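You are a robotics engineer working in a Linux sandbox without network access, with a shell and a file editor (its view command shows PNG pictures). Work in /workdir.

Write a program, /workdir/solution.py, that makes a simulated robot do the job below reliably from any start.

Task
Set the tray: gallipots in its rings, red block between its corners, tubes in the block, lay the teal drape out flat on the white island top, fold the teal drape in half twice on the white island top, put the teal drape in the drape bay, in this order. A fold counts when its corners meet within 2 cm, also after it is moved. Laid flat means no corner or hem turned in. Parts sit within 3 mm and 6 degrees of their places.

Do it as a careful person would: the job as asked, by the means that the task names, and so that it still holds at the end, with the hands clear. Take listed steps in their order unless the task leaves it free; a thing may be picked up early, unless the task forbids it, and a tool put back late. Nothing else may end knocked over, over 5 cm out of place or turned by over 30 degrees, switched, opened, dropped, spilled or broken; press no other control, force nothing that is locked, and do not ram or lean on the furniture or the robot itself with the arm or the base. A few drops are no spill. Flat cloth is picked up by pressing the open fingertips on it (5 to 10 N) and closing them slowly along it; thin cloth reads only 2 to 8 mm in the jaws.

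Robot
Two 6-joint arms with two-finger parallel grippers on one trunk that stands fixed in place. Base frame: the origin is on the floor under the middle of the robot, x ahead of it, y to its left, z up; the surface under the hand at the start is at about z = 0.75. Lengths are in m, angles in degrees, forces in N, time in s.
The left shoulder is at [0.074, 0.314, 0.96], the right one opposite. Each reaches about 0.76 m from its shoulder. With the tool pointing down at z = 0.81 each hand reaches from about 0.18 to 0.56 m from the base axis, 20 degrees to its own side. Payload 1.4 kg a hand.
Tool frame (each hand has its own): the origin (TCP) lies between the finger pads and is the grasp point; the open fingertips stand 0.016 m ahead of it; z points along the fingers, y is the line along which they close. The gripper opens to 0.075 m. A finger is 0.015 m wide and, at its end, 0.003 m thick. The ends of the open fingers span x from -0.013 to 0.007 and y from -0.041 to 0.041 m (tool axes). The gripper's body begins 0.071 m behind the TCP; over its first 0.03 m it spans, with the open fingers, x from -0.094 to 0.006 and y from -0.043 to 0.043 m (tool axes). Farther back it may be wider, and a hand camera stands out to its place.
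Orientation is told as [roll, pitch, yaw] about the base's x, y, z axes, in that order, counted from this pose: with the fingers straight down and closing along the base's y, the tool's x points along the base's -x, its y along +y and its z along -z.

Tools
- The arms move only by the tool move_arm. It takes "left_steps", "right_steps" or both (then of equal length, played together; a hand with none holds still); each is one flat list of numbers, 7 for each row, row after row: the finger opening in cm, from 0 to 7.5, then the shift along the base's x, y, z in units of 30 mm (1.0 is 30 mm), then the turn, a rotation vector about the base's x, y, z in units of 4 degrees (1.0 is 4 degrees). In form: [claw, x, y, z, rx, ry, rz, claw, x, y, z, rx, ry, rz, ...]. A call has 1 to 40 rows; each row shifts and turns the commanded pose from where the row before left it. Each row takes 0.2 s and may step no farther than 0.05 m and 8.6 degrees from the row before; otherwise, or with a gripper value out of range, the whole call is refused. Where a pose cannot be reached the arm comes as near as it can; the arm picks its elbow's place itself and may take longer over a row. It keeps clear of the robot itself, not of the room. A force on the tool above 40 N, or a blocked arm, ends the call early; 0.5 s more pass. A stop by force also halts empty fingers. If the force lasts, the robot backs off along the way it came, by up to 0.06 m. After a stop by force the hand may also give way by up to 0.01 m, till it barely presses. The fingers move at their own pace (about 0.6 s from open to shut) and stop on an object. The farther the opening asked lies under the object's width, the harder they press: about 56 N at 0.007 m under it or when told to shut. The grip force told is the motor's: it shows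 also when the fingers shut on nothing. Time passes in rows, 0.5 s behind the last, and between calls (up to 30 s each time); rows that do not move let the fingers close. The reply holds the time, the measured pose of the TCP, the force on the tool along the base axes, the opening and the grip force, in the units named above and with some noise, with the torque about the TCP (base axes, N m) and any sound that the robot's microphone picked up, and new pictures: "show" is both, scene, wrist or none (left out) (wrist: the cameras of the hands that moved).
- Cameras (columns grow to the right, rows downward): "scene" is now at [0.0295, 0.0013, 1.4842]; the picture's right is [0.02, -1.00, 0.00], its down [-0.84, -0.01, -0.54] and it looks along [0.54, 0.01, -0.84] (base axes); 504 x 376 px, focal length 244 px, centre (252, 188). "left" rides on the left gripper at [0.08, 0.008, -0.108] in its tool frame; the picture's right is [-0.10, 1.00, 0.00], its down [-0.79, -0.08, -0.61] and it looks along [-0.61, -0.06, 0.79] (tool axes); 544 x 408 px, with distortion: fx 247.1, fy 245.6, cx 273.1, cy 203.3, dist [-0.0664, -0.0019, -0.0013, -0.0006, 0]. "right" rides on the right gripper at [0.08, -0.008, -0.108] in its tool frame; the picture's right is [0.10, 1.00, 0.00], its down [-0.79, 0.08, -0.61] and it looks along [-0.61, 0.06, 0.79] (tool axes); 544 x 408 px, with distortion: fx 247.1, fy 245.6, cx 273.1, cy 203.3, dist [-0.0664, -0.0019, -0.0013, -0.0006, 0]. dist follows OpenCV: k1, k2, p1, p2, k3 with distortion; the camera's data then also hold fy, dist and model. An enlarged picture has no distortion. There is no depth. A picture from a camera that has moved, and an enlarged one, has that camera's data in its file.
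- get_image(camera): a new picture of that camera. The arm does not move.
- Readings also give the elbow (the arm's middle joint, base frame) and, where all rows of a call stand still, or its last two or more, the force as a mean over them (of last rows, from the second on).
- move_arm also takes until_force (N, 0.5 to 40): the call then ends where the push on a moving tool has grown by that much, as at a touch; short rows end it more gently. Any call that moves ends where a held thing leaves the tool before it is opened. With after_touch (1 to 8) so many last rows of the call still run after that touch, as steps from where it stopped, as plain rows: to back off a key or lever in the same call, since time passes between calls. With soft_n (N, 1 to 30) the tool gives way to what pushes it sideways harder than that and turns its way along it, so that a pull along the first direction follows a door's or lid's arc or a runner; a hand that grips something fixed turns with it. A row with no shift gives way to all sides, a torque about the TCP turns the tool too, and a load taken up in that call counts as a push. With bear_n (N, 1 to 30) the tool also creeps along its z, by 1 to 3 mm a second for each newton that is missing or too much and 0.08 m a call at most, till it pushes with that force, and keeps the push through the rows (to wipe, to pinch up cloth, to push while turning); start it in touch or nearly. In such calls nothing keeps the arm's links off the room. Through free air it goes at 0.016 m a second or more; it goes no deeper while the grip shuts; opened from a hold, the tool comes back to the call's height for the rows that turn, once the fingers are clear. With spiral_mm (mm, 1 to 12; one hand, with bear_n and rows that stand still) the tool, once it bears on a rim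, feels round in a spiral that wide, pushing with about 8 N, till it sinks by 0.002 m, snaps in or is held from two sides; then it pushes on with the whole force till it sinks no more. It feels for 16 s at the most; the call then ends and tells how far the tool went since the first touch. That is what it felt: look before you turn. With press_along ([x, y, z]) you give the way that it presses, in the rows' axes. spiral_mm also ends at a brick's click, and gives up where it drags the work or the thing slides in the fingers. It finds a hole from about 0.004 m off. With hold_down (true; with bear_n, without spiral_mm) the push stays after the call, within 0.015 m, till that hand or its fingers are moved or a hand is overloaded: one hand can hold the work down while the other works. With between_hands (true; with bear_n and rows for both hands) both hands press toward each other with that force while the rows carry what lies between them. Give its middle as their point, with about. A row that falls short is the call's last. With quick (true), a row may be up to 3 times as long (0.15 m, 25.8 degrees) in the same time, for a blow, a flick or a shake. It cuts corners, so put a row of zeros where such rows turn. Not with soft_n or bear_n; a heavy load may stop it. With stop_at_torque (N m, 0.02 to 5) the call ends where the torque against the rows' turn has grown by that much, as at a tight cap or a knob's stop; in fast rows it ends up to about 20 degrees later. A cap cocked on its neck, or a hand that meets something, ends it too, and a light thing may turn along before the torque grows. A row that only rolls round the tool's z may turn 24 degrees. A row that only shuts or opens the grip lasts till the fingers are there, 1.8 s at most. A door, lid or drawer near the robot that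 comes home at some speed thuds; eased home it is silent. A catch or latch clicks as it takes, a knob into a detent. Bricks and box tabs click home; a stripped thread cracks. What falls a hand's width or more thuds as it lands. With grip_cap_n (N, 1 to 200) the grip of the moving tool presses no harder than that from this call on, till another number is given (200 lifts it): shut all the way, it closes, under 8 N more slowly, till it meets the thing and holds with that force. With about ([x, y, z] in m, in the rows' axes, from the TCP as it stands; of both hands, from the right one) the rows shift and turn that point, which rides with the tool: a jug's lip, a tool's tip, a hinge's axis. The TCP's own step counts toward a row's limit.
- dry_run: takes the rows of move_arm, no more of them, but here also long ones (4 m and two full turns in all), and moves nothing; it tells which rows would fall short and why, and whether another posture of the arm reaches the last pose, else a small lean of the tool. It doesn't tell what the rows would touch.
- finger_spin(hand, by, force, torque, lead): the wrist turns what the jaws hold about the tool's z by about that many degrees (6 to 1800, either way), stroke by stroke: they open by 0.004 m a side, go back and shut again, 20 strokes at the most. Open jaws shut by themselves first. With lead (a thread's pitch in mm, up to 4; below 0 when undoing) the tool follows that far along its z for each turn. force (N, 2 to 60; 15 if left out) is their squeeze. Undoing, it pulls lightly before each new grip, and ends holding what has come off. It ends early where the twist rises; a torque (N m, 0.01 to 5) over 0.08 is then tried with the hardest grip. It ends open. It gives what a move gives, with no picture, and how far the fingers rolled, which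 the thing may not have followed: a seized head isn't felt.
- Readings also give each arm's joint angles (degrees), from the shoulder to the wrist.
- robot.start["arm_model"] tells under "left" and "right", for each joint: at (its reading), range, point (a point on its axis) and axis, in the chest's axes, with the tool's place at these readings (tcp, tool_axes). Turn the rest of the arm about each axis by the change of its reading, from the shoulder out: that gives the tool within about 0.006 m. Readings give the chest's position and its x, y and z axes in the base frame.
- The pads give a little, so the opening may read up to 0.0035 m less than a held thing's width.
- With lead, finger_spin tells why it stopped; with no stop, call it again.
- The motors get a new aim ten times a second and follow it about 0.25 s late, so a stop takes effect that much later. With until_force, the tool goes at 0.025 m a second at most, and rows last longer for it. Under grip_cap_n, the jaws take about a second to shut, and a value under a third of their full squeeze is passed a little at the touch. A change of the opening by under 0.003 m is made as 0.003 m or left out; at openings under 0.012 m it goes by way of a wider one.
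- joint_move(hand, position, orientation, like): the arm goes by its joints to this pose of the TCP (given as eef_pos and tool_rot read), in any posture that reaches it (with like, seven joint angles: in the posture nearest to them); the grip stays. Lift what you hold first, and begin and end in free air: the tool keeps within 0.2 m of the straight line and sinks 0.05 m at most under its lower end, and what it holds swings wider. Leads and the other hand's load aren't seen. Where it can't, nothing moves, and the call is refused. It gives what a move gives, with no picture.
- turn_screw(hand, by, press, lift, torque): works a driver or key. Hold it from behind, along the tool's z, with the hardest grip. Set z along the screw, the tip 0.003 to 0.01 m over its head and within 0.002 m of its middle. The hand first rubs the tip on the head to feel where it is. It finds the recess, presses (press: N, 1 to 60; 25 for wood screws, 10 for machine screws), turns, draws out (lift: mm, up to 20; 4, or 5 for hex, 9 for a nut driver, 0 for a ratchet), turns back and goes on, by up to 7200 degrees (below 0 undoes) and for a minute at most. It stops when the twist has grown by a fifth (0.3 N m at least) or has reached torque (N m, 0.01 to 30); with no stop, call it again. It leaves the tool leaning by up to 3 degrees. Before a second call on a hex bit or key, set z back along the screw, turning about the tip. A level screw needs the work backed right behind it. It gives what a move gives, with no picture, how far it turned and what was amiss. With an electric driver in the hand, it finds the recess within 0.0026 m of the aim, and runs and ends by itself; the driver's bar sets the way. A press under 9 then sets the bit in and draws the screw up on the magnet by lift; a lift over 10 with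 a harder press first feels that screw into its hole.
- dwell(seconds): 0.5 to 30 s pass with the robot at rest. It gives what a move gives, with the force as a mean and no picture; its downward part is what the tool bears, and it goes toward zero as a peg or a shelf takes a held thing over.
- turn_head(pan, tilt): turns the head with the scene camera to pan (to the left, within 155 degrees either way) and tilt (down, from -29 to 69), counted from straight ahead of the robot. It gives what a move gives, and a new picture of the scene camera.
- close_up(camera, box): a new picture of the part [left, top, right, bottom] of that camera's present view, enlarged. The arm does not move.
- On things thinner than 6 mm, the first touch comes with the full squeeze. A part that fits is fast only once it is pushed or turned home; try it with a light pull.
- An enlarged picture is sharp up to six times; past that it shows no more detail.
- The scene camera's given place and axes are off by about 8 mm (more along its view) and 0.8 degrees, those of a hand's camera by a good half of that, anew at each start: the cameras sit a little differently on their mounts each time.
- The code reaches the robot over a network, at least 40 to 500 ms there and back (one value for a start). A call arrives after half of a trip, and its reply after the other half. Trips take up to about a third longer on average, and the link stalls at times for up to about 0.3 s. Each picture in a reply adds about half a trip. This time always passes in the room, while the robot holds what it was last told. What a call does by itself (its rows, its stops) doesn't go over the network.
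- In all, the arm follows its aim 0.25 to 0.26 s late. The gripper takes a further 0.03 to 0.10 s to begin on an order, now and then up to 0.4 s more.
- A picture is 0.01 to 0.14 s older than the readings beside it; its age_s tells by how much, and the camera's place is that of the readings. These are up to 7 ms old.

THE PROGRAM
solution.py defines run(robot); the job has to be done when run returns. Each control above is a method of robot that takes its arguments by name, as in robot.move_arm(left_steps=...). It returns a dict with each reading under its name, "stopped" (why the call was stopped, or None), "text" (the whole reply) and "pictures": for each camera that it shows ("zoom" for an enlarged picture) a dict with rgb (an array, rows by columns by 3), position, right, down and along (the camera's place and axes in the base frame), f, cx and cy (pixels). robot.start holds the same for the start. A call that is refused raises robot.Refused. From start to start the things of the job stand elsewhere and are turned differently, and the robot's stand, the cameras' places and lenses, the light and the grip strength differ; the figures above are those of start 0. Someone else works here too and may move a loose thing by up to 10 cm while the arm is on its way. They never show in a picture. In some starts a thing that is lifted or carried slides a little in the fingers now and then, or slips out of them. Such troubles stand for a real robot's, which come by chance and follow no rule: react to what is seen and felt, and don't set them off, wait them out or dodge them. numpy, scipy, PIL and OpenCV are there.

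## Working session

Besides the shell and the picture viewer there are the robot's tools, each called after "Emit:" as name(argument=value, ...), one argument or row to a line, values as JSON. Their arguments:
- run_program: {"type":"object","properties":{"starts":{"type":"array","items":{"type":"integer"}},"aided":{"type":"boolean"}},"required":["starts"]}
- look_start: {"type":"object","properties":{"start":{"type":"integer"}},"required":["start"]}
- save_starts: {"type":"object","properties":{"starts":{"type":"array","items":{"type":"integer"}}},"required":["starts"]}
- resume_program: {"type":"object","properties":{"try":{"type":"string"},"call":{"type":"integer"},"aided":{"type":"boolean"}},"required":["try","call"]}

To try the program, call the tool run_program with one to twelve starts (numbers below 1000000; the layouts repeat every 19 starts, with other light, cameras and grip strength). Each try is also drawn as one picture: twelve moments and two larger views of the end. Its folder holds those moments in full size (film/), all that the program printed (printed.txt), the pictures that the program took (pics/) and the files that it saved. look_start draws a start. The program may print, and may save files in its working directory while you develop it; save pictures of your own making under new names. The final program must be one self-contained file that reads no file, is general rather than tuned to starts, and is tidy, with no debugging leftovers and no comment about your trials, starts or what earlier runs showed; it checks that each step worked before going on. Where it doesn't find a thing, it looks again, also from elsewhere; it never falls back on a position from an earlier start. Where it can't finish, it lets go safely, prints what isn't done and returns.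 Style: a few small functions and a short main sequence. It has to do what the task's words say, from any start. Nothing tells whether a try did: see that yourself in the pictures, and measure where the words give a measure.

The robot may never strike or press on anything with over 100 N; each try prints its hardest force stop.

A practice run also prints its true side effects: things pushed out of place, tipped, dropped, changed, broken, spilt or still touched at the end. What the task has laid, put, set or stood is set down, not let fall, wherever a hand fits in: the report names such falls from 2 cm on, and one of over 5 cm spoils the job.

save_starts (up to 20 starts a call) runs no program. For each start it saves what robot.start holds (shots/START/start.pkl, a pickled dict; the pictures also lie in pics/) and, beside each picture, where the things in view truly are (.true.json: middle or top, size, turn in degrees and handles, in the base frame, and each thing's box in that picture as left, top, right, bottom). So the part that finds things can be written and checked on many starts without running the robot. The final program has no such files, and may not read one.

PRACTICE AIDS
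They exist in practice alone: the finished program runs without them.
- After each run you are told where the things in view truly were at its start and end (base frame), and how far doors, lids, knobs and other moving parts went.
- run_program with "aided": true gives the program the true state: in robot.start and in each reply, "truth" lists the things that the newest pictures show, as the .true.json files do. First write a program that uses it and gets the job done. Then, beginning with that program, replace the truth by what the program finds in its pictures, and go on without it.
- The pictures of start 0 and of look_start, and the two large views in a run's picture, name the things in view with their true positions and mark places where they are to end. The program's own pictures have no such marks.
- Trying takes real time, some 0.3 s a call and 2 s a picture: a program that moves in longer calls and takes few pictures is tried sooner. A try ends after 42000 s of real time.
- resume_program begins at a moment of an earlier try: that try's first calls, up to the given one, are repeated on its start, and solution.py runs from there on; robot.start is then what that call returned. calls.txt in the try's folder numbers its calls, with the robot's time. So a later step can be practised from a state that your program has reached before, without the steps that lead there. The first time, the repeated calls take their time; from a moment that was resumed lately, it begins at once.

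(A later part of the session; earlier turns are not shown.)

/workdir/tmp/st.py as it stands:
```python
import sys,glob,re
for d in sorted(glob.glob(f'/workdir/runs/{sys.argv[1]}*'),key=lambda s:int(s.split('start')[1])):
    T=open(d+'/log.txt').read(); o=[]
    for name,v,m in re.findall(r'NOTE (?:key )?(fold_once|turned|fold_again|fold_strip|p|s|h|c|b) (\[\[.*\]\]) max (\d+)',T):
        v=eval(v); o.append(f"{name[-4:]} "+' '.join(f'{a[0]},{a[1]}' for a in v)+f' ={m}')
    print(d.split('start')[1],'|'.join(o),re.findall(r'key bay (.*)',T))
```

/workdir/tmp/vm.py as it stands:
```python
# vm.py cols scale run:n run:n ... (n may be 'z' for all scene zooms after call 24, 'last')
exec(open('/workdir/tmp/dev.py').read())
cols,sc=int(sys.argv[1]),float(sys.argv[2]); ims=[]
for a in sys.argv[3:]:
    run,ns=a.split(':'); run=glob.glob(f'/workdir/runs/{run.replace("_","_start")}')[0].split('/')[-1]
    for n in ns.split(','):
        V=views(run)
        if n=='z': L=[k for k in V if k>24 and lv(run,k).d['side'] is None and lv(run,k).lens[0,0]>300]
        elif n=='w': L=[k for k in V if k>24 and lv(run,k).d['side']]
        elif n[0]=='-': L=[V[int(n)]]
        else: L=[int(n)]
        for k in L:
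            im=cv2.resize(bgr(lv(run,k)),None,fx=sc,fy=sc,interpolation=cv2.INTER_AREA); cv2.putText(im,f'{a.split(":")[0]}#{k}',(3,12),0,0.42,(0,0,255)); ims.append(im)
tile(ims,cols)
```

Emit:
run_program(
  starts=[60,63,65,69,70,71,72,73,74,75,25,43],
  aided=true,
)

```text
start 60: the program ran to its end; ended at 217 s after 117 calls; force stops 0; side effects: none; picture: runs/104_start60/film.png
truly, at the start (base frame, m): steel gallipot middle [0.314, 0.423, 0.765], turned 122.0 degrees; steel gallipot middle [0.399, 0.449, 0.765], turned -63.0 degrees; red tube block middle [0.531, 0.421, 0.764], turned -99.0 degrees; flushing tube middle [0.629, 0.447, 0.794], turned -86.0 degrees; flushing tube middle [0.673, 0.45, 0.794], turned -86.0 degrees; teal drape middle [0.429, -0.178, 0.756], its own corners [[0.363, -0.015, 0.751], [0.259, -0.352, 0.751], [0.479, -0.318, 0.751], [0.58, 0.004, 0.751]], 47% lying open; white island top top [0.525, -0.115, 0.75], turned -90.0 degrees; drape bay top [0.536, 0.23, 0.754], turned -90.0 degrees; transfer tray middle [0.478, 0.23, 0.76], turned -90.0 degrees
truly, at the end (base frame, m): steel gallipot middle [0.314, 0.423, 0.765], turned 122.0 degrees; steel gallipot middle [0.399, 0.449, 0.765], turned -63.0 degrees; red tube block middle [0.531, 0.421, 0.764], turned -99.0 degrees; flushing tube middle [0.629, 0.447, 0.794], turned -86.0 degrees; flushing tube middle [0.673, 0.45, 0.794], turned -86.0 degrees; teal drape middle [0.51, -0.055, 0.754], its own corners [[0.697, -0.122, 0.769], [0.351, -0.15, 0.766], [0.341, -0.149, 0.751], [0.696, -0.13, 0.752]], 47% lying open; white island top top [0.525, -0.115, 0.75], turned -90.0 degrees; drape bay top [0.536, 0.23, 0.754], turned -90.0 degrees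; yellow carry incubator lid middle [0.379, -0.855, 0.913], turned to -0.0 degrees (shut 0.0, open 95.0); yellow carry incubator middle [0.39, -0.855, 0.838], turned 90.0 degrees; island denuding drawer middle [0.41, -0.445, 0.617], slid to 0.0 (shut 0.0, open 0.361); yellow carry incubator latch middle [0.497, -0.855, 0.933], turned to 0.0 degrees (shut 0.0, open 90.0); transfer tray middle [0.478, 0.23, 0.76], turned -90.0 degrees
truly, parts that move: island denuding drawer slides from 0 (shut) to 361 (open) mm: 0 at the start, 0 to 0 on the way, 0 at the end; yellow carry incubator lid turns from 0 (shut) to 95 (open) degrees: -0 at the start, -0 to -0 on the way, -0 at the end; island labels drawer slides from 0 (shut) to 361 (open) mm: 0 at the start, 0 to 0 on the way, 0 at the end; island tissue drawer slides from 0 (shut) to 361 (open) mm: 0 at the start, 0 to 0 on the way, 0 at the end; island blocks drawer slides from 0 (shut) to 361 (open) mm: 0 at the start, 0 to 0 on the way, 0 at the end; yellow carry incubator latch turns from 0 (shut) to 90 (open) degrees: 0 at the start, 0 to 0 on the way, 0 at the end; yellow carry incubator power switch turns from -11 (shut) to 11 (open) degrees: -11 at the start, -11 to -11 on the way, -11 at the end; island fourth cable flap turns from 0 (shut) to 95 (open) degrees: -0 at the start, -0 to -0 on the way, -0 at the end
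Stopped because the first fold came apart as the drape was turned. Not done: turn it for the second fold, fold it in half again, put the drape in its bay.

start 63: the program ran to its end; ended at 424 s after 233 calls; force stops 0; side effects: none; picture: runs/104_start63/film.png
truly, at the start (base frame, m): steel gallipot middle [0.335, 0.45, 0.765], turned -66.0 degrees; steel gallipot middle [0.407, 0.444, 0.765], turned -100.0 degrees; red tube block middle [0.478, 0.443, 0.764], turned -91.0 degrees; flushing tube middle [0.542, 0.437, 0.794], turned -93.0 degrees; flushing tube middle [0.586, 0.435, 0.794], turned -93.0 degrees; teal drape middle [0.432, -0.176, 0.756], its own corners [[0.348, -0.021, 0.751], [0.283, -0.368, 0.751], [0.497, -0.309, 0.751], [0.562, 0.022, 0.751]], 48% lying open; white island top top [0.525, -0.115, 0.75], turned -90.0 degrees; drape bay top [0.536, 0.23, 0.754], turned -90.0 degrees; transfer tray middle [0.478, 0.23, 0.76], turned -90.0 degrees; island labels drawer middle [0.41, 0.165, 0.617], slid to 0.0 (shut 0.0, open 0.361)
truly, at the end (base frame, m): steel gallipot middle [0.335, 0.45, 0.765], turned -66.0 degrees; steel gallipot middle [0.407, 0.444, 0.765], turned -100.0 degrees; red tube block middle [0.478, 0.443, 0.764], turned -91.0 degrees; flushing tube middle [0.542, 0.437, 0.794], turned -93.0 degrees; flushing tube middle [0.586, 0.435, 0.794], turned -93.0 degrees; teal drape middle [0.538, 0.218, 0.759], its own corners [[0.594, 0.105, 0.757], [0.617, 0.104, 0.767], [0.611, 0.11, 0.764], [0.589, 0.109, 0.755]], 27% lying open; white island top top [0.525, -0.115, 0.75], turned -90.0 degrees; drape bay top [0.536, 0.23, 0.754], turned -90.0 degrees; yellow carry incubator lid middle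 [0.379, -0.855, 0.913], turned to -0.0 degrees (shut 0.0, open 95.0); island denuding drawer middle [0.41, -0.445, 0.617], slid to 0.0 (shut 0.0, open 0.361); yellow carry incubator middle [0.39, -0.855, 0.838], turned 90.0 degrees; white tube stand middle [0.564, 0.436, 0.763], turned -93.0 degrees
truly, parts that move: island labels drawer slides from 0 (shut) to 361 (open) mm: 0 at the start, 0 to 0 on the way, 0 at the end; island denuding drawer slides from 0 (shut) to 361 (open) mm: 0 at the start, 0 to 0 on the way, 0 at the end; yellow carry incubator lid turns from 0 (shut) to 95 (open) degrees: -0 at the start, -0 to -0 on the way, -0 at the end; island tissue drawer slides from 0 (shut) to 361 (open) mm: 0 at the start, 0 to 0 on the way, 0 at the end; island blocks drawer slides from 0 (shut) to 361 (open) mm: 0 at the start, 0 to 0 on the way, 0 at the end; island fourth cable flap turns from 0 (shut) to 95 (open) degrees: -0 at the start, -0 to -0 on the way, -0 at the end; island third cable flap turns from 0 (shut) to 95 (open) degrees: -0 at the start, -0 to -0 on the way, -0 at the end

start 65: the program ran to its end; ended at 488 s after 236 calls; force stops 0; side effects: none; picture: runs/104_start65/film.png
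truly, at the start (base frame, m): steel gallipot middle [0.248, 0.361, 0.765], turned -91.0 degrees; steel gallipot middle [0.371, 0.371, 0.765], turned -70.0 degrees; red tube block middle [0.494, 0.393, 0.764], turned -120.0 degrees; flushing tube middle [0.58, 0.377, 0.794], turned -67.0 degrees; flushing tube middle [0.621, 0.395, 0.794], turned -67.0 degrees; teal drape middle [0.418, -0.247, 0.756], its own corners [[0.322, -0.099, 0.751], [0.283, -0.45, 0.751], [0.492, -0.375, 0.751], [0.533, -0.041, 0.751]], 48% lying open; white island top top [0.475, -0.165, 0.75], turned -90.0 degrees; drape bay top [0.486, 0.18, 0.754], turned -90.0 degrees; transfer tray middle [0.428, 0.18, 0.76], turned -90.0 degrees; island labels drawer middle [0.36, 0.115, 0.617], slid to 0.0 (shut 0.0, open 0.361); white tube stand middle [0.6, 0.386, 0.763], turned -67.0 degrees
truly, at the end (base frame, m): steel gallipot middle [0.248, 0.361, 0.765], turned -91.0 degrees; steel gallipot middle [0.371, 0.371, 0.765], turned -70.0 degrees; red tube block middle [0.494, 0.393, 0.764], turned -120.0 degrees; flushing tube middle [0.58, 0.377, 0.794], turned -67.0 degrees; flushing tube middle [0.621, 0.395, 0.794], turned -67.0 degrees; teal drape middle [0.493, 0.175, 0.759], its own corners [[0.562, 0.062, 0.756], [0.57, 0.06, 0.757], [0.56, 0.065, 0.763], [0.565, 0.074, 0.755]], 26% lying open; white island top top [0.475, -0.165, 0.75], turned -90.0 degrees; drape bay top [0.486, 0.18, 0.754], turned -90.0 degrees; island denuding drawer middle [0.36, -0.495, 0.617], slid to 0.0 (shut 0.0, open 0.361); yellow carry incubator lid middle [0.329, -0.905, 0.913], turned to -0.0 degrees (shut 0.0, open 95.0); yellow carry incubator middle [0.34, -0.905, 0.838], turned 90.0 degrees
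truly, parts that move: island labels drawer slides from 0 (shut) to 361 (open) mm: 0 at the start, 0 to 0 on the way, 0 at the end; island denuding drawer slides from 0 (shut) to 361 (open) mm: 0 at the start, 0 to 0 on the way, 0 at the end; yellow carry incubator lid turns from 0 (shut) to 95 (open) degrees: -0 at the start, -0 to -0 on the way, -0 at the end; island tissue drawer slides from 0 (shut) to 361 (open) mm: 0 at the start, 0 to 0 on the way, 0 at the end; island blocks drawer slides from 0 (shut) to 361 (open) mm: 0 at the start, 0 to 0 on the way, 0 at the end; island fourth cable flap turns from 0 (shut) to 95 (open) degrees: -0 at the start, -0 to -0 on the way, -0 at the end; island third cable flap turns from 0 (shut) to 95 (open) degrees: -0 at the start, -0 to -0 on the way, -0 at the end

start 69: the program ran to its end; ended at 424 s after 231 calls; force stops 0; side effects: none; picture: runs/104_start69/film.png
truly, at the start (base frame, m): steel gallipot middle [0.283, 0.428, 0.765], turned 62.0 degrees; steel gallipot middle [0.395, 0.436, 0.765], turned -93.0 degrees; red tube block middle [0.462, 0.448, 0.764], turned -90.0 degrees; flushing tube middle [0.583, 0.406, 0.794], turned -89.0 degrees; flushing tube middle [0.627, 0.407, 0.794], turned -89.0 degrees; teal drape middle [0.436, -0.18, 0.756], its own corners [[0.328, -0.041, 0.751], [0.319, -0.394, 0.751], [0.522, -0.301, 0.751], [0.532, 0.036, 0.751]], 48% lying open; white island top top [0.475, -0.115, 0.75], turned -90.0 degrees; drape bay top [0.486, 0.23, 0.754], turned -90.0 degrees; transfer tray middle [0.428, 0.23, 0.76], turned -90.0 degrees; island labels drawer middle [0.36, 0.165, 0.617], slid to 0.0 (shut 0.0, open 0.361)
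truly, at the end (base frame, m): steel gallipot middle [0.283, 0.428, 0.765], turned 62.0 degrees; steel gallipot middle [0.395, 0.436, 0.765], turned -93.0 degrees; red tube block middle [0.462, 0.448, 0.764], turned -90.0 degrees; flushing tube middle [0.583, 0.406, 0.794], turned -89.0 degrees; flushing tube middle [0.627, 0.407, 0.794], turned -89.0 degrees; teal drape middle [0.498, 0.232, 0.759], its own corners [[0.578, 0.122, 0.757], [0.591, 0.136, 0.759], [0.572, 0.14, 0.761], [0.585, 0.138, 0.755]], 25% lying open; white island top top [0.475, -0.115, 0.75], turned -90.0 degrees; drape bay top [0.486, 0.23, 0.754], turned -90.0 degrees; yellow carry incubator lid middle [0.329, -0.855, 0.913], turned to -0.0 degrees (shut 0.0, open 95.0); yellow carry incubator middle [0.34, -0.855, 0.838], turned 90.0 degrees; island denuding drawer middle [0.36, -0.445, 0.617], slid to 0.0 (shut 0.0, open 0.361); yellow carry incubator power switch middle [0.472, -0.793, 0.807], turned to -11.0 degrees (shut -11.0, open 11.0); transfer tray middle [0.428, 0.23, 0.76], turned -90.0 degrees; yellow carry incubator latch middle [0.447, -0.855, 0.933], turned to 0.0 degrees (shut 0.0, open 90.0)
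truly, parts that move: island labels drawer slides from 0 (shut) to 361 (open) mm: 0 at the start, 0 to 0 on the way, 0 at the end; island denuding drawer slides from 0 (shut) to 361 (open) mm: 0 at the start, 0 to 0 on the way, 0 at the end; yellow carry incubator lid turns from 0 (shut) to 95 (open) degrees: -0 at the start, -0 to -0 on the way, -0 at the end; yellow carry incubator latch turns from 0 (shut) to 90 (open) degrees: 0 at the start, 0 to 0 on the way, 0 at the end; island tissue drawer slides from 0 (shut) to 361 (open) mm: 0 at the start, 0 to 0 on the way, 0 at the end; island blocks drawer slides from 0 (shut) to 361 (open) mm: 0 at the start, 0 to 0 on the way, 0 at the end; island fourth cable flap turns from 0 (shut) to 95 (open) degrees: -0 at the start, -0 to -0 on the way, -0 at the end; island third cable flap turns from 0 (shut) to 95 (open) degrees: -0 at the start, -0 to -0 on the way, -0 at the end

start 70: the program ran to its end; ended at 213 s after 113 calls; force stops 0; side effects: none; picture: runs/104_start70/film.png
truly, at the start (base frame, m): steel gallipot middle [0.247, 0.454, 0.765], turned 100.0 degrees; steel gallipot middle [0.361, 0.408, 0.765], turned -108.0 degrees; red tube block middle [0.432, 0.428, 0.764], turned -86.0 degrees; flushing tube middle [0.516, 0.416, 0.794], turned -62.0 degrees; flushing tube middle [0.555, 0.437, 0.794], turned -62.0 degrees; teal drape middle [0.36, -0.146, 0.756], its own corners [[0.237, -0.018, 0.751], [0.267, -0.37, 0.751], [0.458, -0.257, 0.751], [0.432, 0.08, 0.751]], 47% lying open; white island top top [0.475, -0.115, 0.75], turned -90.0 degrees; drape bay top [0.486, 0.23, 0.754], turned -90.0 degrees; transfer tray middle [0.428, 0.23, 0.76], turned -90.0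 degrees; island labels drawer middle [0.36, 0.165, 0.617], slid to 0.0 (shut 0.0, open 0.361); white tube stand middle [0.535, 0.427, 0.763], turned -62.0 degrees
truly, at the end (base frame, m): steel gallipot middle [0.247, 0.454, 0.765], turned 100.0 degrees; steel gallipot middle [0.361, 0.408, 0.765], turned -108.0 degrees; red tube block middle [0.432, 0.428, 0.764], turned -86.0 degrees; flushing tube middle [0.516, 0.416, 0.794], turned -62.0 degrees; flushing tube middle [0.555, 0.437, 0.794], turned -62.0 degrees; teal drape middle [0.493, -0.053, 0.754], its own corners [[0.677, -0.14, 0.765], [0.326, -0.142, 0.766], [0.324, -0.139, 0.751], [0.679, -0.129, 0.751]], 48% lying open; white island top top [0.475, -0.115, 0.75], turned -90.0 degrees; drape bay top [0.486, 0.23, 0.754], turned -90.0 degrees; yellow carry incubator lid middle [0.329, -0.855, 0.913], turned to -0.0 degrees (shut 0.0, open 95.0); island denuding drawer middle [0.36, -0.445, 0.617], slid to 0.0 (shut 0.0, open 0.361); yellow carry incubator middle [0.34, -0.855, 0.838], turned 90.0 degrees; yellow carry incubator latch middle [0.447, -0.855, 0.933], turned to 0.0 degrees (shut 0.0, open 90.0); white tube stand middle [0.535, 0.427, 0.763], turned -62.0 degrees; transfer tray middle [0.428, 0.23, 0.76], turned -90.0 degrees
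truly, parts that move: island labels drawer slides from 0 (shut) to 361 (open) mm: 0 at the start, 0 to 0 on the way, 0 at the end; island denuding drawer slides from 0 (shut) to 361 (open) mm: 0 at the start, 0 to 0 on the way, 0 at the end; yellow carry incubator lid turns from 0 (shut) to 95 (open) degrees: -0 at the start, -0 to -0 on the way, -0 at the end; yellow carry incubator latch turns from 0 (shut) to 90 (open) degrees: 0 at the start, 0 to 0 on the way, 0 at the end; island tissue drawer slides from 0 (shut) to 361 (open) mm: 0 at the start, 0 to 0 on the way, 0 at the end; island blocks drawer slides from 0 (shut) to 361 (open) mm: 0 at the start, 0 to 0 on the way, 0 at the end; island fourth cable flap turns from 0 (shut) to 95 (open) degrees: -0 at the start, -0 to -0 on the way, -0 at the end; island third cable flap turns from 0 (shut) to 95 (open) degrees: -0 at the start, -0 to -0 on the way, -0 at the end
Stopped because the first fold came apart as the drape was turned. Not done: turn it for the second fold, fold it in half again, put the drape in its bay.

start 71: the program ran to its end; ended at 414 s after 241 calls; force stops 0; side effects: none; picture: runs/104_start71/film.png
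truly, at the start (base frame, m): steel gallipot middle [0.297, 0.261, 0.765], turned -72.0 degrees; steel gallipot middle [0.381, 0.255, 0.765], turned 105.0 degrees; red tube block middle [0.491, 0.275, 0.764], turned -83.0 degrees; flushing tube middle [0.564, 0.294, 0.794], turned -93.0 degrees; flushing tube middle [0.608, 0.292, 0.794], turned -93.0 degrees; teal drape middle [0.379, -0.332, 0.756], its own corners [[0.26, -0.202, 0.751], [0.279, -0.554, 0.751], [0.473, -0.445, 0.751], [0.458, -0.109, 0.751]], 47% lying open; white island top top [0.475, -0.265, 0.75], turned -90.0 degrees; drape bay top [0.486, 0.08, 0.754], turned -90.0 degrees; transfer tray middle [0.428, 0.08, 0.76], turned -90.0 degrees; island labels drawer middle [0.36, 0.015, 0.617], slid to 0.0 (shut 0.0, open 0.361); white tube stand middle [0.586, 0.293, 0.763], turned -93.0 degrees
truly, at the end (base frame, m): steel gallipot middle [0.297, 0.261, 0.765], turned -72.0 degrees; steel gallipot middle [0.381, 0.255, 0.765], turned 105.0 degrees; red tube block middle [0.491, 0.275, 0.764], turned -83.0 degrees; flushing tube middle [0.564, 0.294, 0.794], turned -93.0 degrees; flushing tube middle [0.608, 0.292, 0.794], turned -93.0 degrees; teal drape middle [0.493, 0.08, 0.76], its own corners [[0.566, -0.028, 0.756], [0.569, -0.03, 0.757], [0.561, -0.028, 0.76], [0.569, -0.022, 0.755]], 25% lying open; white island top top [0.475, -0.265, 0.75], turned -90.0 degrees; drape bay top [0.486, 0.08, 0.754], turned -90.0 degrees; island denuding drawer middle [0.36, -0.595, 0.617], slid to 0.0 (shut 0.0, open 0.361)
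truly, parts that move: island labels drawer slides from 0 (shut) to 361 (open) mm: 0 at the start, 0 to 0 on the way, 0 at the end; island denuding drawer slides from 0 (shut) to 361 (open) mm: 0 at the start, 0 to 0 on the way, 0 at the end; island blocks drawer slides from 0 (shut) to 361 (open) mm: 0 at the start, 0 to 0 on the way, 0 at the end; island fourth cable flap turns from 0 (shut) to 95 (open) degrees: -0 at the start, -0 to -0 on the way, -0 at the end; island third cable flap turns from 0 (shut) to 95 (open) degrees: -0 at the start, -0 to -0 on the way, -0 at the end

start 72: the program ran to its end; ended at 497 s after 248 calls; force stops 0; side effects: none; picture: runs/104_start72/film.png
truly, at the start (base frame, m): steel gallipot middle [0.284, 0.257, 0.765], turned -91.0 degrees; steel gallipot middle [0.36, 0.287, 0.765], turned 32.0 degrees; red tube block middle [0.437, 0.266, 0.764], turned -104.0 degrees; flushing tube middle [0.498, 0.283, 0.794], turned -99.0 degrees; flushing tube middle [0.542, 0.276, 0.794], turned -99.0 degrees; teal drape middle [0.414, -0.339, 0.756], its own corners [[0.265, -0.245, 0.751], [0.379, -0.579, 0.751], [0.537, -0.422, 0.751], [0.43, -0.102, 0.751]], 48% lying open; white island top top [0.475, -0.265, 0.75], turned -90.0 degrees; drape bay top [0.486, 0.08, 0.754], turned -90.0 degrees; transfer tray middle [0.428, 0.08, 0.76], turned -90.0 degrees; island labels drawer middle [0.36, 0.015, 0.617], slid to 0.0 (shut 0.0, open 0.361); white tube stand middle [0.52, 0.279, 0.763], turned -99.0 degrees
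truly, at the end (base frame, m): steel gallipot middle [0.284, 0.257, 0.765], turned -91.0 degrees; steel gallipot middle [0.36, 0.287, 0.765], turned 32.0 degrees; red tube block middle [0.437, 0.266, 0.764], turned -104.0 degrees; flushing tube middle [0.498, 0.283, 0.794], turned -99.0 degrees; flushing tube middle [0.542, 0.276, 0.794], turned -99.0 degrees; teal drape middle [0.491, 0.084, 0.759], its own corners [[0.569, -0.026, 0.756], [0.575, -0.022, 0.756], [0.564, -0.016, 0.762], [0.571, -0.015, 0.755]], 25% lying open; white island top top [0.475, -0.265, 0.75], turned -90.0 degrees; drape bay top [0.486, 0.08, 0.754], turned -90.0 degrees; island denuding drawer middle [0.36, -0.595, 0.617], slid to 0.0 (shut 0.0, open 0.361)
truly, parts that move: island labels drawer slides from 0 (shut) to 361 (open) mm: 0 at the start, 0 to 0 on the way, 0 at the end; island denuding drawer slides from 0 (shut) to 361 (open) mm: 0 at the start, 0 to 0 on the way, 0 at the end; island blocks drawer slides from 0 (shut) to 361 (open) mm: 0 at the start, 0 to 0 on the way, 0 at the end; island third cable flap turns from 0 (shut) to 95 (open) degrees: -0 at the start, -0 to -0 on the way, -0 at the end; island fourth cable flap turns from 0 (shut) to 95 (open) degrees: -0 at the start, -0 to -0 on the way, -0 at the end

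start 73: the program ran to its end; ended at 204 s after 113 calls; force stops 0; side effects: none; picture: runs/104_start73/film.png
truly, at the start (base frame, m): steel gallipot middle [0.262, 0.363, 0.765], turned -61.0 degrees; steel gallipot middle [0.371, 0.385, 0.765], turned -90.0 degrees; red tube block middle [0.444, 0.384, 0.764], turned -98.0 degrees; flushing tube middle [0.533, 0.353, 0.794], turned -83.0 degrees; flushing tube middle [0.577, 0.358, 0.794], turned -83.0 degrees; teal drape middle [0.407, -0.274, 0.756], its own corners [[0.333, -0.114, 0.751], [0.246, -0.456, 0.751], [0.464, -0.411, 0.751], [0.549, -0.084, 0.751]], 48% lying open; white island top top [0.475, -0.165, 0.75], turned -90.0 degrees; drape bay top [0.486, 0.18, 0.754], turned -90.0 degrees; transfer tray middle [0.428, 0.18, 0.76], turned -90.0 degrees; white tube stand middle [0.555, 0.356, 0.763], turned -83.0 degrees; island labels drawer middle [0.36, 0.115, 0.617], slid to 0.0 (shut 0.0, open 0.361)
truly, at the end (base frame, m): steel gallipot middle [0.262, 0.363, 0.765], turned -61.0 degrees; steel gallipot middle [0.371, 0.385, 0.765], turned -90.0 degrees; red tube block middle [0.444, 0.384, 0.764], turned -98.0 degrees; flushing tube middle [0.533, 0.353, 0.794], turned -83.0 degrees; flushing tube middle [0.577, 0.358, 0.794], turned -83.0 degrees; teal drape middle [0.49, -0.071, 0.758], its own corners [[0.681, -0.097, 0.76], [0.336, -0.182, 0.761], [0.33, -0.172, 0.751], [0.668, -0.081, 0.751]], 38% lying open; white island top top [0.475, -0.165, 0.75], turned -90.0 degrees; drape bay top [0.486, 0.18, 0.754], turned -90.0 degrees; island denuding drawer middle [0.36, -0.495, 0.617], slid to 0.0 (shut 0.0, open 0.361); yellow carry incubator lid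 middle [0.329, -0.905, 0.913], turned to -0.0 degrees (shut 0.0, open 95.0); yellow carry incubator middle [0.34, -0.905, 0.838], turned 90.0 degrees
truly, parts that move: island labels drawer slides from 0 (shut) to 361 (open) mm: 0 at the start, 0 to 0 on the way, 0 at the end; island denuding drawer slides from 0 (shut) to 361 (open) mm: 0 at the start, 0 to 0 on the way, 0 at the end; yellow carry incubator lid turns from 0 (shut) to 95 (open) degrees: -0 at the start, -0 to -0 on the way, -0 at the end; island tissue drawer slides from 0 (shut) to 361 (open) mm: 0 at the start, 0 to 0 on the way, 0 at the end; island blocks drawer slides from 0 (shut) to 361 (open) mm: 0 at the start, 0 to 0 on the way, 0 at the end; yellow carry incubator latch turns from 0 (shut) to 90 (open) degrees: 0 at the start, 0 to 0 on the way, 0 at the end; island fourth cable flap turns from 0 (shut) to 95 (open) degrees: -0 at the start, -0 to -0 on the way, -0 at the end; island third cable flap turns from 0 (shut) to 95 (open) degrees: -0 at the start, -0 to -0 on the way, -0 at the end
Stopped because the first fold came apart as the drape was turned. Not done: turn it for the second fold, fold it in half again, put the drape in its bay.

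start 74: the program ran to its end; ended at 468 s after 238 calls; force stops 0; side effects: none; picture: runs/104_start74/film.png
truly, at the start (base frame, m): steel gallipot middle [0.27, 0.384, 0.765], turned -102.0 degrees; steel gallipot middle [0.338, 0.396, 0.765], turned 77.0 degrees; red tube block middle [0.433, 0.363, 0.764], turned -89.0 degrees; flushing tube middle [0.504, 0.361, 0.794], turned -74.0 degrees; flushing tube middle [0.546, 0.373, 0.794], turned -74.0 degrees; teal drape middle [0.376, -0.252, 0.756], its own corners [[0.3, -0.092, 0.751], [0.216, -0.435, 0.751], [0.434, -0.387, 0.751], [0.516, -0.061, 0.751]], 48% lying open; white island top top [0.475, -0.165, 0.75], turned -90.0 degrees; drape bay top [0.486, 0.18, 0.754], turned -90.0 degrees; transfer tray middle [0.428, 0.18, 0.76], turned -90.0 degrees; island labels drawer middle [0.36, 0.115, 0.617], slid to 0.0 (shut 0.0, open 0.361); white tube stand middle [0.525, 0.367, 0.763], turned -74.0 degrees
truly, at the end (base frame, m): steel gallipot middle [0.27, 0.384, 0.765], turned -102.0 degrees; steel gallipot middle [0.338, 0.396, 0.765], turned 77.0 degrees; red tube block middle [0.433, 0.363, 0.764], turned -89.0 degrees; flushing tube middle [0.504, 0.361, 0.794], turned -74.0 degrees; flushing tube middle [0.546, 0.373, 0.794], turned -74.0 degrees; teal drape middle [0.493, 0.177, 0.758], its own corners [[0.56, 0.055, 0.757], [0.568, 0.066, 0.758], [0.552, 0.074, 0.763], [0.564, 0.066, 0.755]], 26% lying open; white island top top [0.475, -0.165, 0.75], turned -90.0 degrees; drape bay top [0.486, 0.18, 0.754], turned -90.0 degrees; island denuding drawer middle [0.36, -0.495, 0.617], slid to 0.0 (shut 0.0, open 0.361); yellow carry incubator lid middle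 [0.329, -0.905, 0.913], turned to -0.0 degrees (shut 0.0, open 95.0); white tube stand middle [0.525, 0.367, 0.763], turned -74.0 degrees; yellow carry incubator middle [0.34, -0.905, 0.838], turned 90.0 degrees
truly, parts that move: island labels drawer slides from 0 (shut) to 361 (open) mm: 0 at the start, 0 to 0 on the way, 0 at the end; island denuding drawer slides from 0 (shut) to 361 (open) mm: 0 at the start, 0 to 0 on the way, 0 at the end; yellow carry incubator lid turns from 0 (shut) to 95 (open) degrees: -0 at the start, -0 to -0 on the way, -0 at the end; island tissue drawer slides from 0 (shut) to 361 (open) mm: 0 at the start, 0 to 0 on the way, 0 at the end; island blocks drawer slides from 0 (shut) to 361 (open) mm: 0 at the start, 0 to 0 on the way, 0 at the end; island fourth cable flap turns from 0 (shut) to 95 (open) degrees: -0 at the start, -0 to -0 on the way, -0 at the end; island third cable flap turns from 0 (shut) to 95 (open) degrees: -0 at the start, -0 to -0 on the way, -0 at the end

start 75: the program ran to its end; ended at 307 s after 153 calls; force stops 0; side effects: none; picture: runs/104_start75/film.png
truly, at the start (base frame, m): steel gallipot middle [0.264, 0.394, 0.765], turned 2.0 degrees; steel gallipot middle [0.339, 0.383, 0.765], turned -96.0 degrees; red tube block middle [0.463, 0.364, 0.764], turned -113.0 degrees; flushing tube middle [0.559, 0.379, 0.794], turned -73.0 degrees; flushing tube middle [0.601, 0.392, 0.794], turned -73.0 degrees; teal drape middle [0.411, -0.253, 0.756], its own corners [[0.267, -0.152, 0.751], [0.363, -0.491, 0.751], [0.529, -0.342, 0.751], [0.439, -0.018, 0.751]], 48% lying open; white island top top [0.475, -0.165, 0.75], turned -90.0 degrees; drape bay top [0.486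, 0.18, 0.754], turned -90.0 degrees; transfer tray middle [0.428, 0.18, 0.76], turned -90.0 degrees; white tube stand middle [0.58, 0.386, 0.763], turned -73.0 degrees; island labels drawer middle [0.36, 0.115, 0.617], slid to 0.0 (shut 0.0, open 0.361)
truly, at the end (base frame, m): steel gallipot middle [0.264, 0.394, 0.765], turned 2.0 degrees; steel gallipot middle [0.339, 0.383, 0.765], turned -96.0 degrees; red tube block middle [0.463, 0.364, 0.764], turned -113.0 degrees; flushing tube middle [0.559, 0.379, 0.794], turned -73.0 degrees; flushing tube middle [0.601, 0.392, 0.794], turned -73.0 degrees; teal drape middle [0.469, -0.166, 0.751], its own corners [[0.253, 0.01, 0.751], [0.268, -0.333, 0.751], [0.676, -0.339, 0.751], [0.668, 0.019, 0.751]], 100% lying open; white island top top [0.475, -0.165, 0.75], turned -90.0 degrees; drape bay top [0.486, 0.18, 0.754], turned -90.0 degrees; island denuding drawer middle [0.36, -0.495, 0.617], slid to 0.0 (shut 0.0, open 0.361); yellow carry incubator lid middle [0.329, -0.905, 0.913], turned to -0.0 degrees (shut 0.0, open 95.0); yellow carry incubator middle [0.34, -0.905, 0.838], turned 90.0 degrees
truly, parts that move: island labels drawer slides from 0 (shut) to 361 (open) mm: 0 at the start, 0 to 0 on the way, 0 at the end; island denuding drawer slides from 0 (shut) to 361 (open) mm: 0 at the start, 0 to 0 on the way, 0 at the end; yellow carry incubator lid turns from 0 (shut) to 95 (open) degrees: -0 at the start, -0 to -0 on the way, -0 at the end; island tissue drawer slides from 0 (shut) to 361 (open) mm: 0 at the start, 0 to 0 on the way, 0 at the end; island blocks drawer slides from 0 (shut) to 361 (open) mm: 0 at the start, 0 to 0 on the way, 0 at the end
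Stopped because the drape would not lie flat. Not done: lay the drape out flat, fold the drape in half, turn it for the second fold, fold it in half again, put the drape in its bay.

start 25: the program ran to its end; ended at 221 s after 111 calls; force stops 0; side effects: none; picture: runs/104_start25/film.png
truly, at the start (base frame, m): steel gallipot middle [0.335, 0.45, 0.765], turned -66.0 degrees; steel gallipot middle [0.407, 0.444, 0.765], turned -100.0 degrees; red tube block middle [0.478, 0.443, 0.764], turned -91.0 degrees; flushing tube middle [0.542, 0.437, 0.794], turned -93.0 degrees; flushing tube middle [0.586, 0.435, 0.794], turned -93.0 degrees; teal drape middle [0.432, -0.176, 0.756], its own corners [[0.348, -0.021, 0.751], [0.283, -0.368, 0.751], [0.497, -0.309, 0.751], [0.562, 0.022, 0.751]], 48% lying open; white island top top [0.525, -0.115, 0.75], turned -90.0 degrees; drape bay top [0.536, 0.23, 0.754], turned -90.0 degrees; transfer tray middle [0.478, 0.23, 0.76], turned -90.0 degrees; island labels drawer middle [0.41, 0.165, 0.617], slid to 0.0 (shut 0.0, open 0.361)
truly, at the end (base frame, m): steel gallipot middle [0.335, 0.45, 0.765], turned -66.0 degrees; steel gallipot middle [0.407, 0.444, 0.765], turned -100.0 degrees; red tube block middle [0.478, 0.443, 0.764], turned -91.0 degrees; flushing tube middle [0.542, 0.437, 0.794], turned -93.0 degrees; flushing tube middle [0.586, 0.435, 0.794], turned -93.0 degrees; teal drape middle [0.497, -0.047, 0.755], its own corners [[0.682, -0.122, 0.767], [0.33, -0.143, 0.765], [0.324, -0.134, 0.751], [0.681, -0.115, 0.751]], 45% lying open; white island top top [0.525, -0.115, 0.75], turned -90.0 degrees; drape bay top [0.536, 0.23, 0.754], turned -90.0 degrees; yellow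 carry incubator lid middle [0.379, -0.855, 0.913], turned to -0.0 degrees (shut 0.0, open 95.0); yellow carry incubator middle [0.39, -0.855, 0.838], turned 90.0 degrees; island denuding drawer middle [0.41, -0.445, 0.617], slid to 0.0 (shut 0.0, open 0.361); white tube stand middle [0.564, 0.436, 0.763], turned -93.0 degrees
truly, parts that move: island labels drawer slides from 0 (shut) to 361 (open) mm: 0 at the start, 0 to 0 on the way, 0 at the end; yellow carry incubator lid turns from 0 (shut) to 95 (open) degrees: -0 at the start, -0 to -0 on the way, -0 at the end; island denuding drawer slides from 0 (shut) to 361 (open) mm: 0 at the start, 0 to 0 on the way, 0 at the end; island tissue drawer slides from 0 (shut) to 361 (open) mm: 0 at the start, 0 to 0 on the way, 0 at the end; island blocks drawer slides from 0 (shut) to 361 (open) mm: 0 at the start, 0 to 0 on the way, 0 at the end; island fourth cable flap turns from 0 (shut) to 95 (open) degrees: -0 at the start, -0 to -0 on the way, -0 at the end; island third cable flap turns from 0 (shut) to 95 (open) degrees: -0 at the start, -0 to -0 on the way, -0 at the end
Stopped because the first fold came apart as the drape was turned. Not done: turn it for the second fold, fold it in half again, put the drape in its bay.

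start 43: the program ran to its end; ended at 472 s after 238 calls; force stops 0; side effects: none; picture: runs/104_start43/film.png
truly, at the start (base frame, m): steel gallipot middle [0.297, 0.436, 0.765], turned -108.0 degrees; steel gallipot middle [0.391, 0.409, 0.765], turned -100.0 degrees; red tube block middle [0.505, 0.425, 0.764], turned -90.0 degrees; flushing tube middle [0.578, 0.427, 0.794], turned -68.0 degrees; flushing tube middle [0.619, 0.443, 0.794], turned -68.0 degrees; teal drape middle [0.461, -0.187, 0.756], its own corners [[0.399, -0.021, 0.751], [0.286, -0.355, 0.751], [0.508, -0.327, 0.751], [0.617, -0.009, 0.751]], 48% lying open; white island top top [0.525, -0.115, 0.75], turned -90.0 degrees; drape bay top [0.536, 0.23, 0.754], turned -90.0 degrees; transfer tray middle [0.478, 0.23, 0.76], turned -90.0 degrees; island labels drawer middle [0.41, 0.165, 0.617], slid to 0.0 (shut 0.0, open 0.361)
truly, at the end (base frame, m): steel gallipot middle [0.297, 0.436, 0.765], turned -108.0 degrees; steel gallipot middle [0.391, 0.409, 0.765], turned -100.0 degrees; red tube block middle [0.505, 0.425, 0.764], turned -90.0 degrees; flushing tube middle [0.578, 0.427, 0.794], turned -68.0 degrees; flushing tube middle [0.619, 0.443, 0.794], turned -68.0 degrees; teal drape middle [0.542, 0.231, 0.759], its own corners [[0.623, 0.12, 0.757], [0.627, 0.132, 0.758], [0.617, 0.131, 0.761], [0.621, 0.127, 0.755]], 26% lying open; white island top top [0.525, -0.115, 0.75], turned -90.0 degrees; drape bay top [0.536, 0.23, 0.754], turned -90.0 degrees; yellow carry incubator lid middle [0.379, -0.855, 0.913], turned to -0.0 degrees (shut 0.0, open 95.0); island denuding drawer middle [0.41, -0.445, 0.617], slid to 0.0 (shut 0.0, open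 0.361); yellow carry incubator middle [0.39, -0.855, 0.838], turned 90.0 degrees
truly, parts that move: island labels drawer slides from 0 (shut) to 361 (open) mm: 0 at the start, 0 to 0 on the way, 0 at the end; island denuding drawer slides from 0 (shut) to 361 (open) mm: 0 at the start, 0 to 0 on the way, 0 at the end; yellow carry incubator lid turns from 0 (shut) to 95 (open) degrees: -0 at the start, -0 to -0 on the way, -0 at the end; island tissue drawer slides from 0 (shut) to 361 (open) mm: 0 at the start, 0 to 0 on the way, 0 at the end; island fourth cable flap turns from 0 (shut) to 95 (open) degrees: -0 at the start, -0 to -0 on the way, -0 at the end; island blocks drawer slides from 0 (shut) to 361 (open) mm: 0 at the start, 0 to 0 on the way, 0 at the end; island third cable flap turns from 0 (shut) to 95 (open) degrees: -0 at the start, -0 to -0 on the way, -0 at the end
```

```bash
cd /workdir; python3 tmp/st.py 104; python3 tmp/k3.py 104; grep -E "size|blunt|DRAPE.*751\], .*751\], .*751\]" runs/104_start75/log.txt | cut -c1-100; python3 tmp/vm.py 4 0.8 104_60:-1 104_70:-1 104_73:-1 104_25:-1 104_75:$(grep -E "^PEEK " runs/104_start75/log.txt | awk '{print $2}' | paste -sd,); for s in 60 70 73 25 63 65 69 71 72 74 43; do grep -B3 -E "NOTE turned|FAILED" runs/104_start$s/log.txt | grep size; done
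```

```text
25 once 6,-2 8,5 =18 []
43 once -2,-1 11,11 =21|gain 0,-11 5,-3 2,-3 =11|p 0,-10 5,-3 -3,-2 =10|s -3,-10 4,-4 -3,-2 =10|h -2,-10 5,-4 -3,0 =10|c 2,-7 6,5 -4,4 =12|b 2,-7 6,5 -4,4 =13 ['[-93, -108] [122, 122]']
60 once -11,2 0,12 =21 []
63 once -14,-7 5,11 =38|gain 4,-6 26,-9 23,3 =27|p 4,-6 26,-9 24,2 =27|s 3,-7 24,-15 24,-3 =28|h 3,-6 24,-14 24,-3 =27|c 4,-3 27,-3 21,2 =30|b 5,-4 28,-5 22,1 =30 ['[-104, -124] [134, 117]']
65 once 3,-4 11,7 =20|gain -2,-14 8,-16 0,-9 =17|p -2,-14 8,-16 0,-9 =17|s -3,-15 6,-17 -1,-10 =18|h -3,-14 6,-17 -1,-10 =18|c -3,-12 5,-14 -6,-8 =15|b -3,-12 5,-14 -5,-9 =15 ['[-98, -118] [127, 118]']
69 once 16,-9 8,-3 =21|gain -6,-20 7,-5 -7,0 =21|p -6,-20 6,-6 -8,-3 =20|s -7,-19 6,-7 -8,-3 =20|h -7,-20 6,-7 -8,-3 =21|c -7,-16 6,-2 -12,2 =19|b -7,-16 6,-2 -13,2 =19 ['[-80, -106] [117, 123]']
70 once 10,-4 4,4 =17 []
71 once 3,-5 3,4 =17|gain -3,-9 4,-11 -1,-8 =11|p -3,-9 1,-10 -5,-6 =10|s -2,-8 1,-9 -5,-6 =9|h -2,-8 1,-9 -5,-6 =9|c -3,-7 0,-9 -8,-7 =11|b -3,-6 0,-8 -8,-6 =11 ['[-96, -109] [117, 115]']
72 once -1,-8 3,5 =23|gain -3,-15 5,-10 -2,-2 =15|p -2,-14 5,-9 -2,-2 =14|s -3,-14 4,-9 -4,-2 =14|h -3,-15 4,-10 -4,-3 =15|c -3,-11 3,-7 -7,-1 =13|b -2,-11 4,-7 -7,-1 =13 ['[-93, -105] [115, 116]']
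73 once 11,-2 10,7 =19 []
74 once 7,-6 3,7 =22|gain -2,-18 6,-13 -7,-9 =18|p -1,-17 5,-12 -8,-9 =17|s -4,-17 3,-12 -10,-7 =17|h -6,-16 2,-8 -12,0 =18|c -4,-11 4,0 -12,8 =21|b -4,-11 4,0 -12,8 =21 ['[-98, -125] [124, 122]']
75  []
104_25     | [34,13] tip[-42,-17,25]  pre[-46,-8,19] post[6,-2,17] t[0,0,0] e[0,0] | [32,16] tip[-37,17,23]  pre[-37,5,25] post[8,5,13] t[0,0,0] e[0,0]
104_43     | [37,15] tip[-42,-19,23]  pre[-45,-8,18] post[-2,-1,21] t[0,0,0] e[0,-11] | [36,14] tip[-34,16,25]  pre[-35,5,25] post[11,11,10] t[0,0,0] e[3,0]
104_60     | [37,15] tip[-43,-16,24]  pre[-57,-6,17] post[-11,2,18] t[0,0,0] e[0,0] | [36,15] tip[-39,16,23]  pre[-44,8,23] post[0,12,17] t[0,0,0] e[0,0]
104_63     | [33,15] tip[-42,-17,23]  pre[-46,-5,15] post[-14,-7,35] t[0,0,0] e[4,-6] | [33,13] tip[-40,15,23]  pre[-42,7,22] post[5,11,17] t[0,0,0] e[3,-12]
104_65     | [34,13] tip[-42,-16,24]  pre[-46,-7,20] post[3,-4,20] t[0,0,0] e[-2,-14] | [32,14] tip[-36,16,23]  pre[-37,8,23] post[11,7,12] t[0,0,0] e[8,-7]
104_69     | [34,16] tip[-43,-19,23]  pre[-48,-8,16] post[16,-9,11] t[0,0,0] e[-6,-20] | [33,14] tip[-35,16,23]  pre[-36,6,26] post[8,-3,3] t[0,0,0] e[14,-5]
104_70     | [37,14] tip[-43,-17,23]  pre[-46,-9,20] post[10,-4,14] t[0,0,0] e[0,0] | [35,13] tip[-35,13,25]  pre[-36,1,27] post[4,4,16] t[0,0,0] e[0,0]
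104_71     | [34,15] tip[-43,-17,26]  pre[-44,-10,19] post[3,-5,16] t[0,0,0] e[-3,-9] | [34,15] tip[-37,16,23]  pre[-38,3,23] post[3,4,16] t[0,0,0] e[5,-3]
104_72     | [37,14] tip[-43,-16,23]  pre[-44,-9,14] post[-1,-8,22] t[0,0,0] e[-3,-15] | [36,14] tip[-37,17,22]  pre[-39,5,24] post[3,5,17] t[0,0,0] e[7,-8]
104_73     | [34,13] tip[-43,-19,21]  pre[-46,-10,18] post[11,-2,16] t[0,0,0] e[0,0] | [33,14] tip[-37,13,25]  pre[-39,2,23] post[10,7,11] t[0,0,0] e[0,0]
104_74     | [38,14] tip[-43,-16,28]  pre[-46,-6,22] post[7,-6,20] t[0,0,0] e[-2,-18] | [35,16] tip[-37,19,23]  pre[-37,6,25] post[3,7,18] t[0,0,0] e[13,-4]
DRAPE [[253, 6, 751], [267, -345, 751], [673, -342, 751], [670, 14, 751]] {'top_z': 0.76, 'lies_open
NOTE size [-3. -3.  4.  7.] 10
NOTE key blunt [0 1 0 0]
DRAPE [[257, 10, 751], [270, -330, 751], [675, -345, 751], [673, 13, 751]] {'top_z': 0.765, 'lies_op
NOTE size [ -1. -13.   5.   7.] 11
NOTE key blunt [0 1 0 0]
DRAPE [[252, 10, 751], [247, -334, 751], [660, -356, 751], [669, 2, 751]] {'top_z': 0.759, 'lies_ope
NOTE size [-9.  3.  4.  7.] 12
NOTE key blunt [0 1 0 0]
DRAPE [[253, 10, 751], [268, -333, 751], [676, -339, 751], [668, 19, 751]] {'top_z': 0.761, 'lies_op
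NOTE size [-8. -4.  4.  6.] 13
NOTE key blunt [0 1 0 0]
NOTE size [-43.  17.  -8.   6.] 21
NOTE FAILED Failed('the first fold came apart as the drape was turned') [('run', 1856), ('attempt', 1844), ('turn_strip', 1752), ('check_size', 1688)]
NOTE size [-43.  11.  -2.   6.] 12
NOTE FAILED Failed('the first fold came apart as the drape was turned') [('run', 1856), ('attempt', 1844), ('turn_strip', 1752), ('check_size', 1688)]
NOTE size [ -19.    8.  -22. -113.] 62
NOTE FAILED Failed('the first fold came apart as the drape was turned') [('run', 1856), ('attempt', 1844), ('turn_strip', 1752), ('check_size', 1688)]
NOTE size [-45.   7.  -1.  -6.] 12
NOTE FAILED Failed('the first fold came apart as the drape was turned') [('run', 1856), ('attempt', 1844), ('turn_strip', 1752), ('check_size', 1688)]
```

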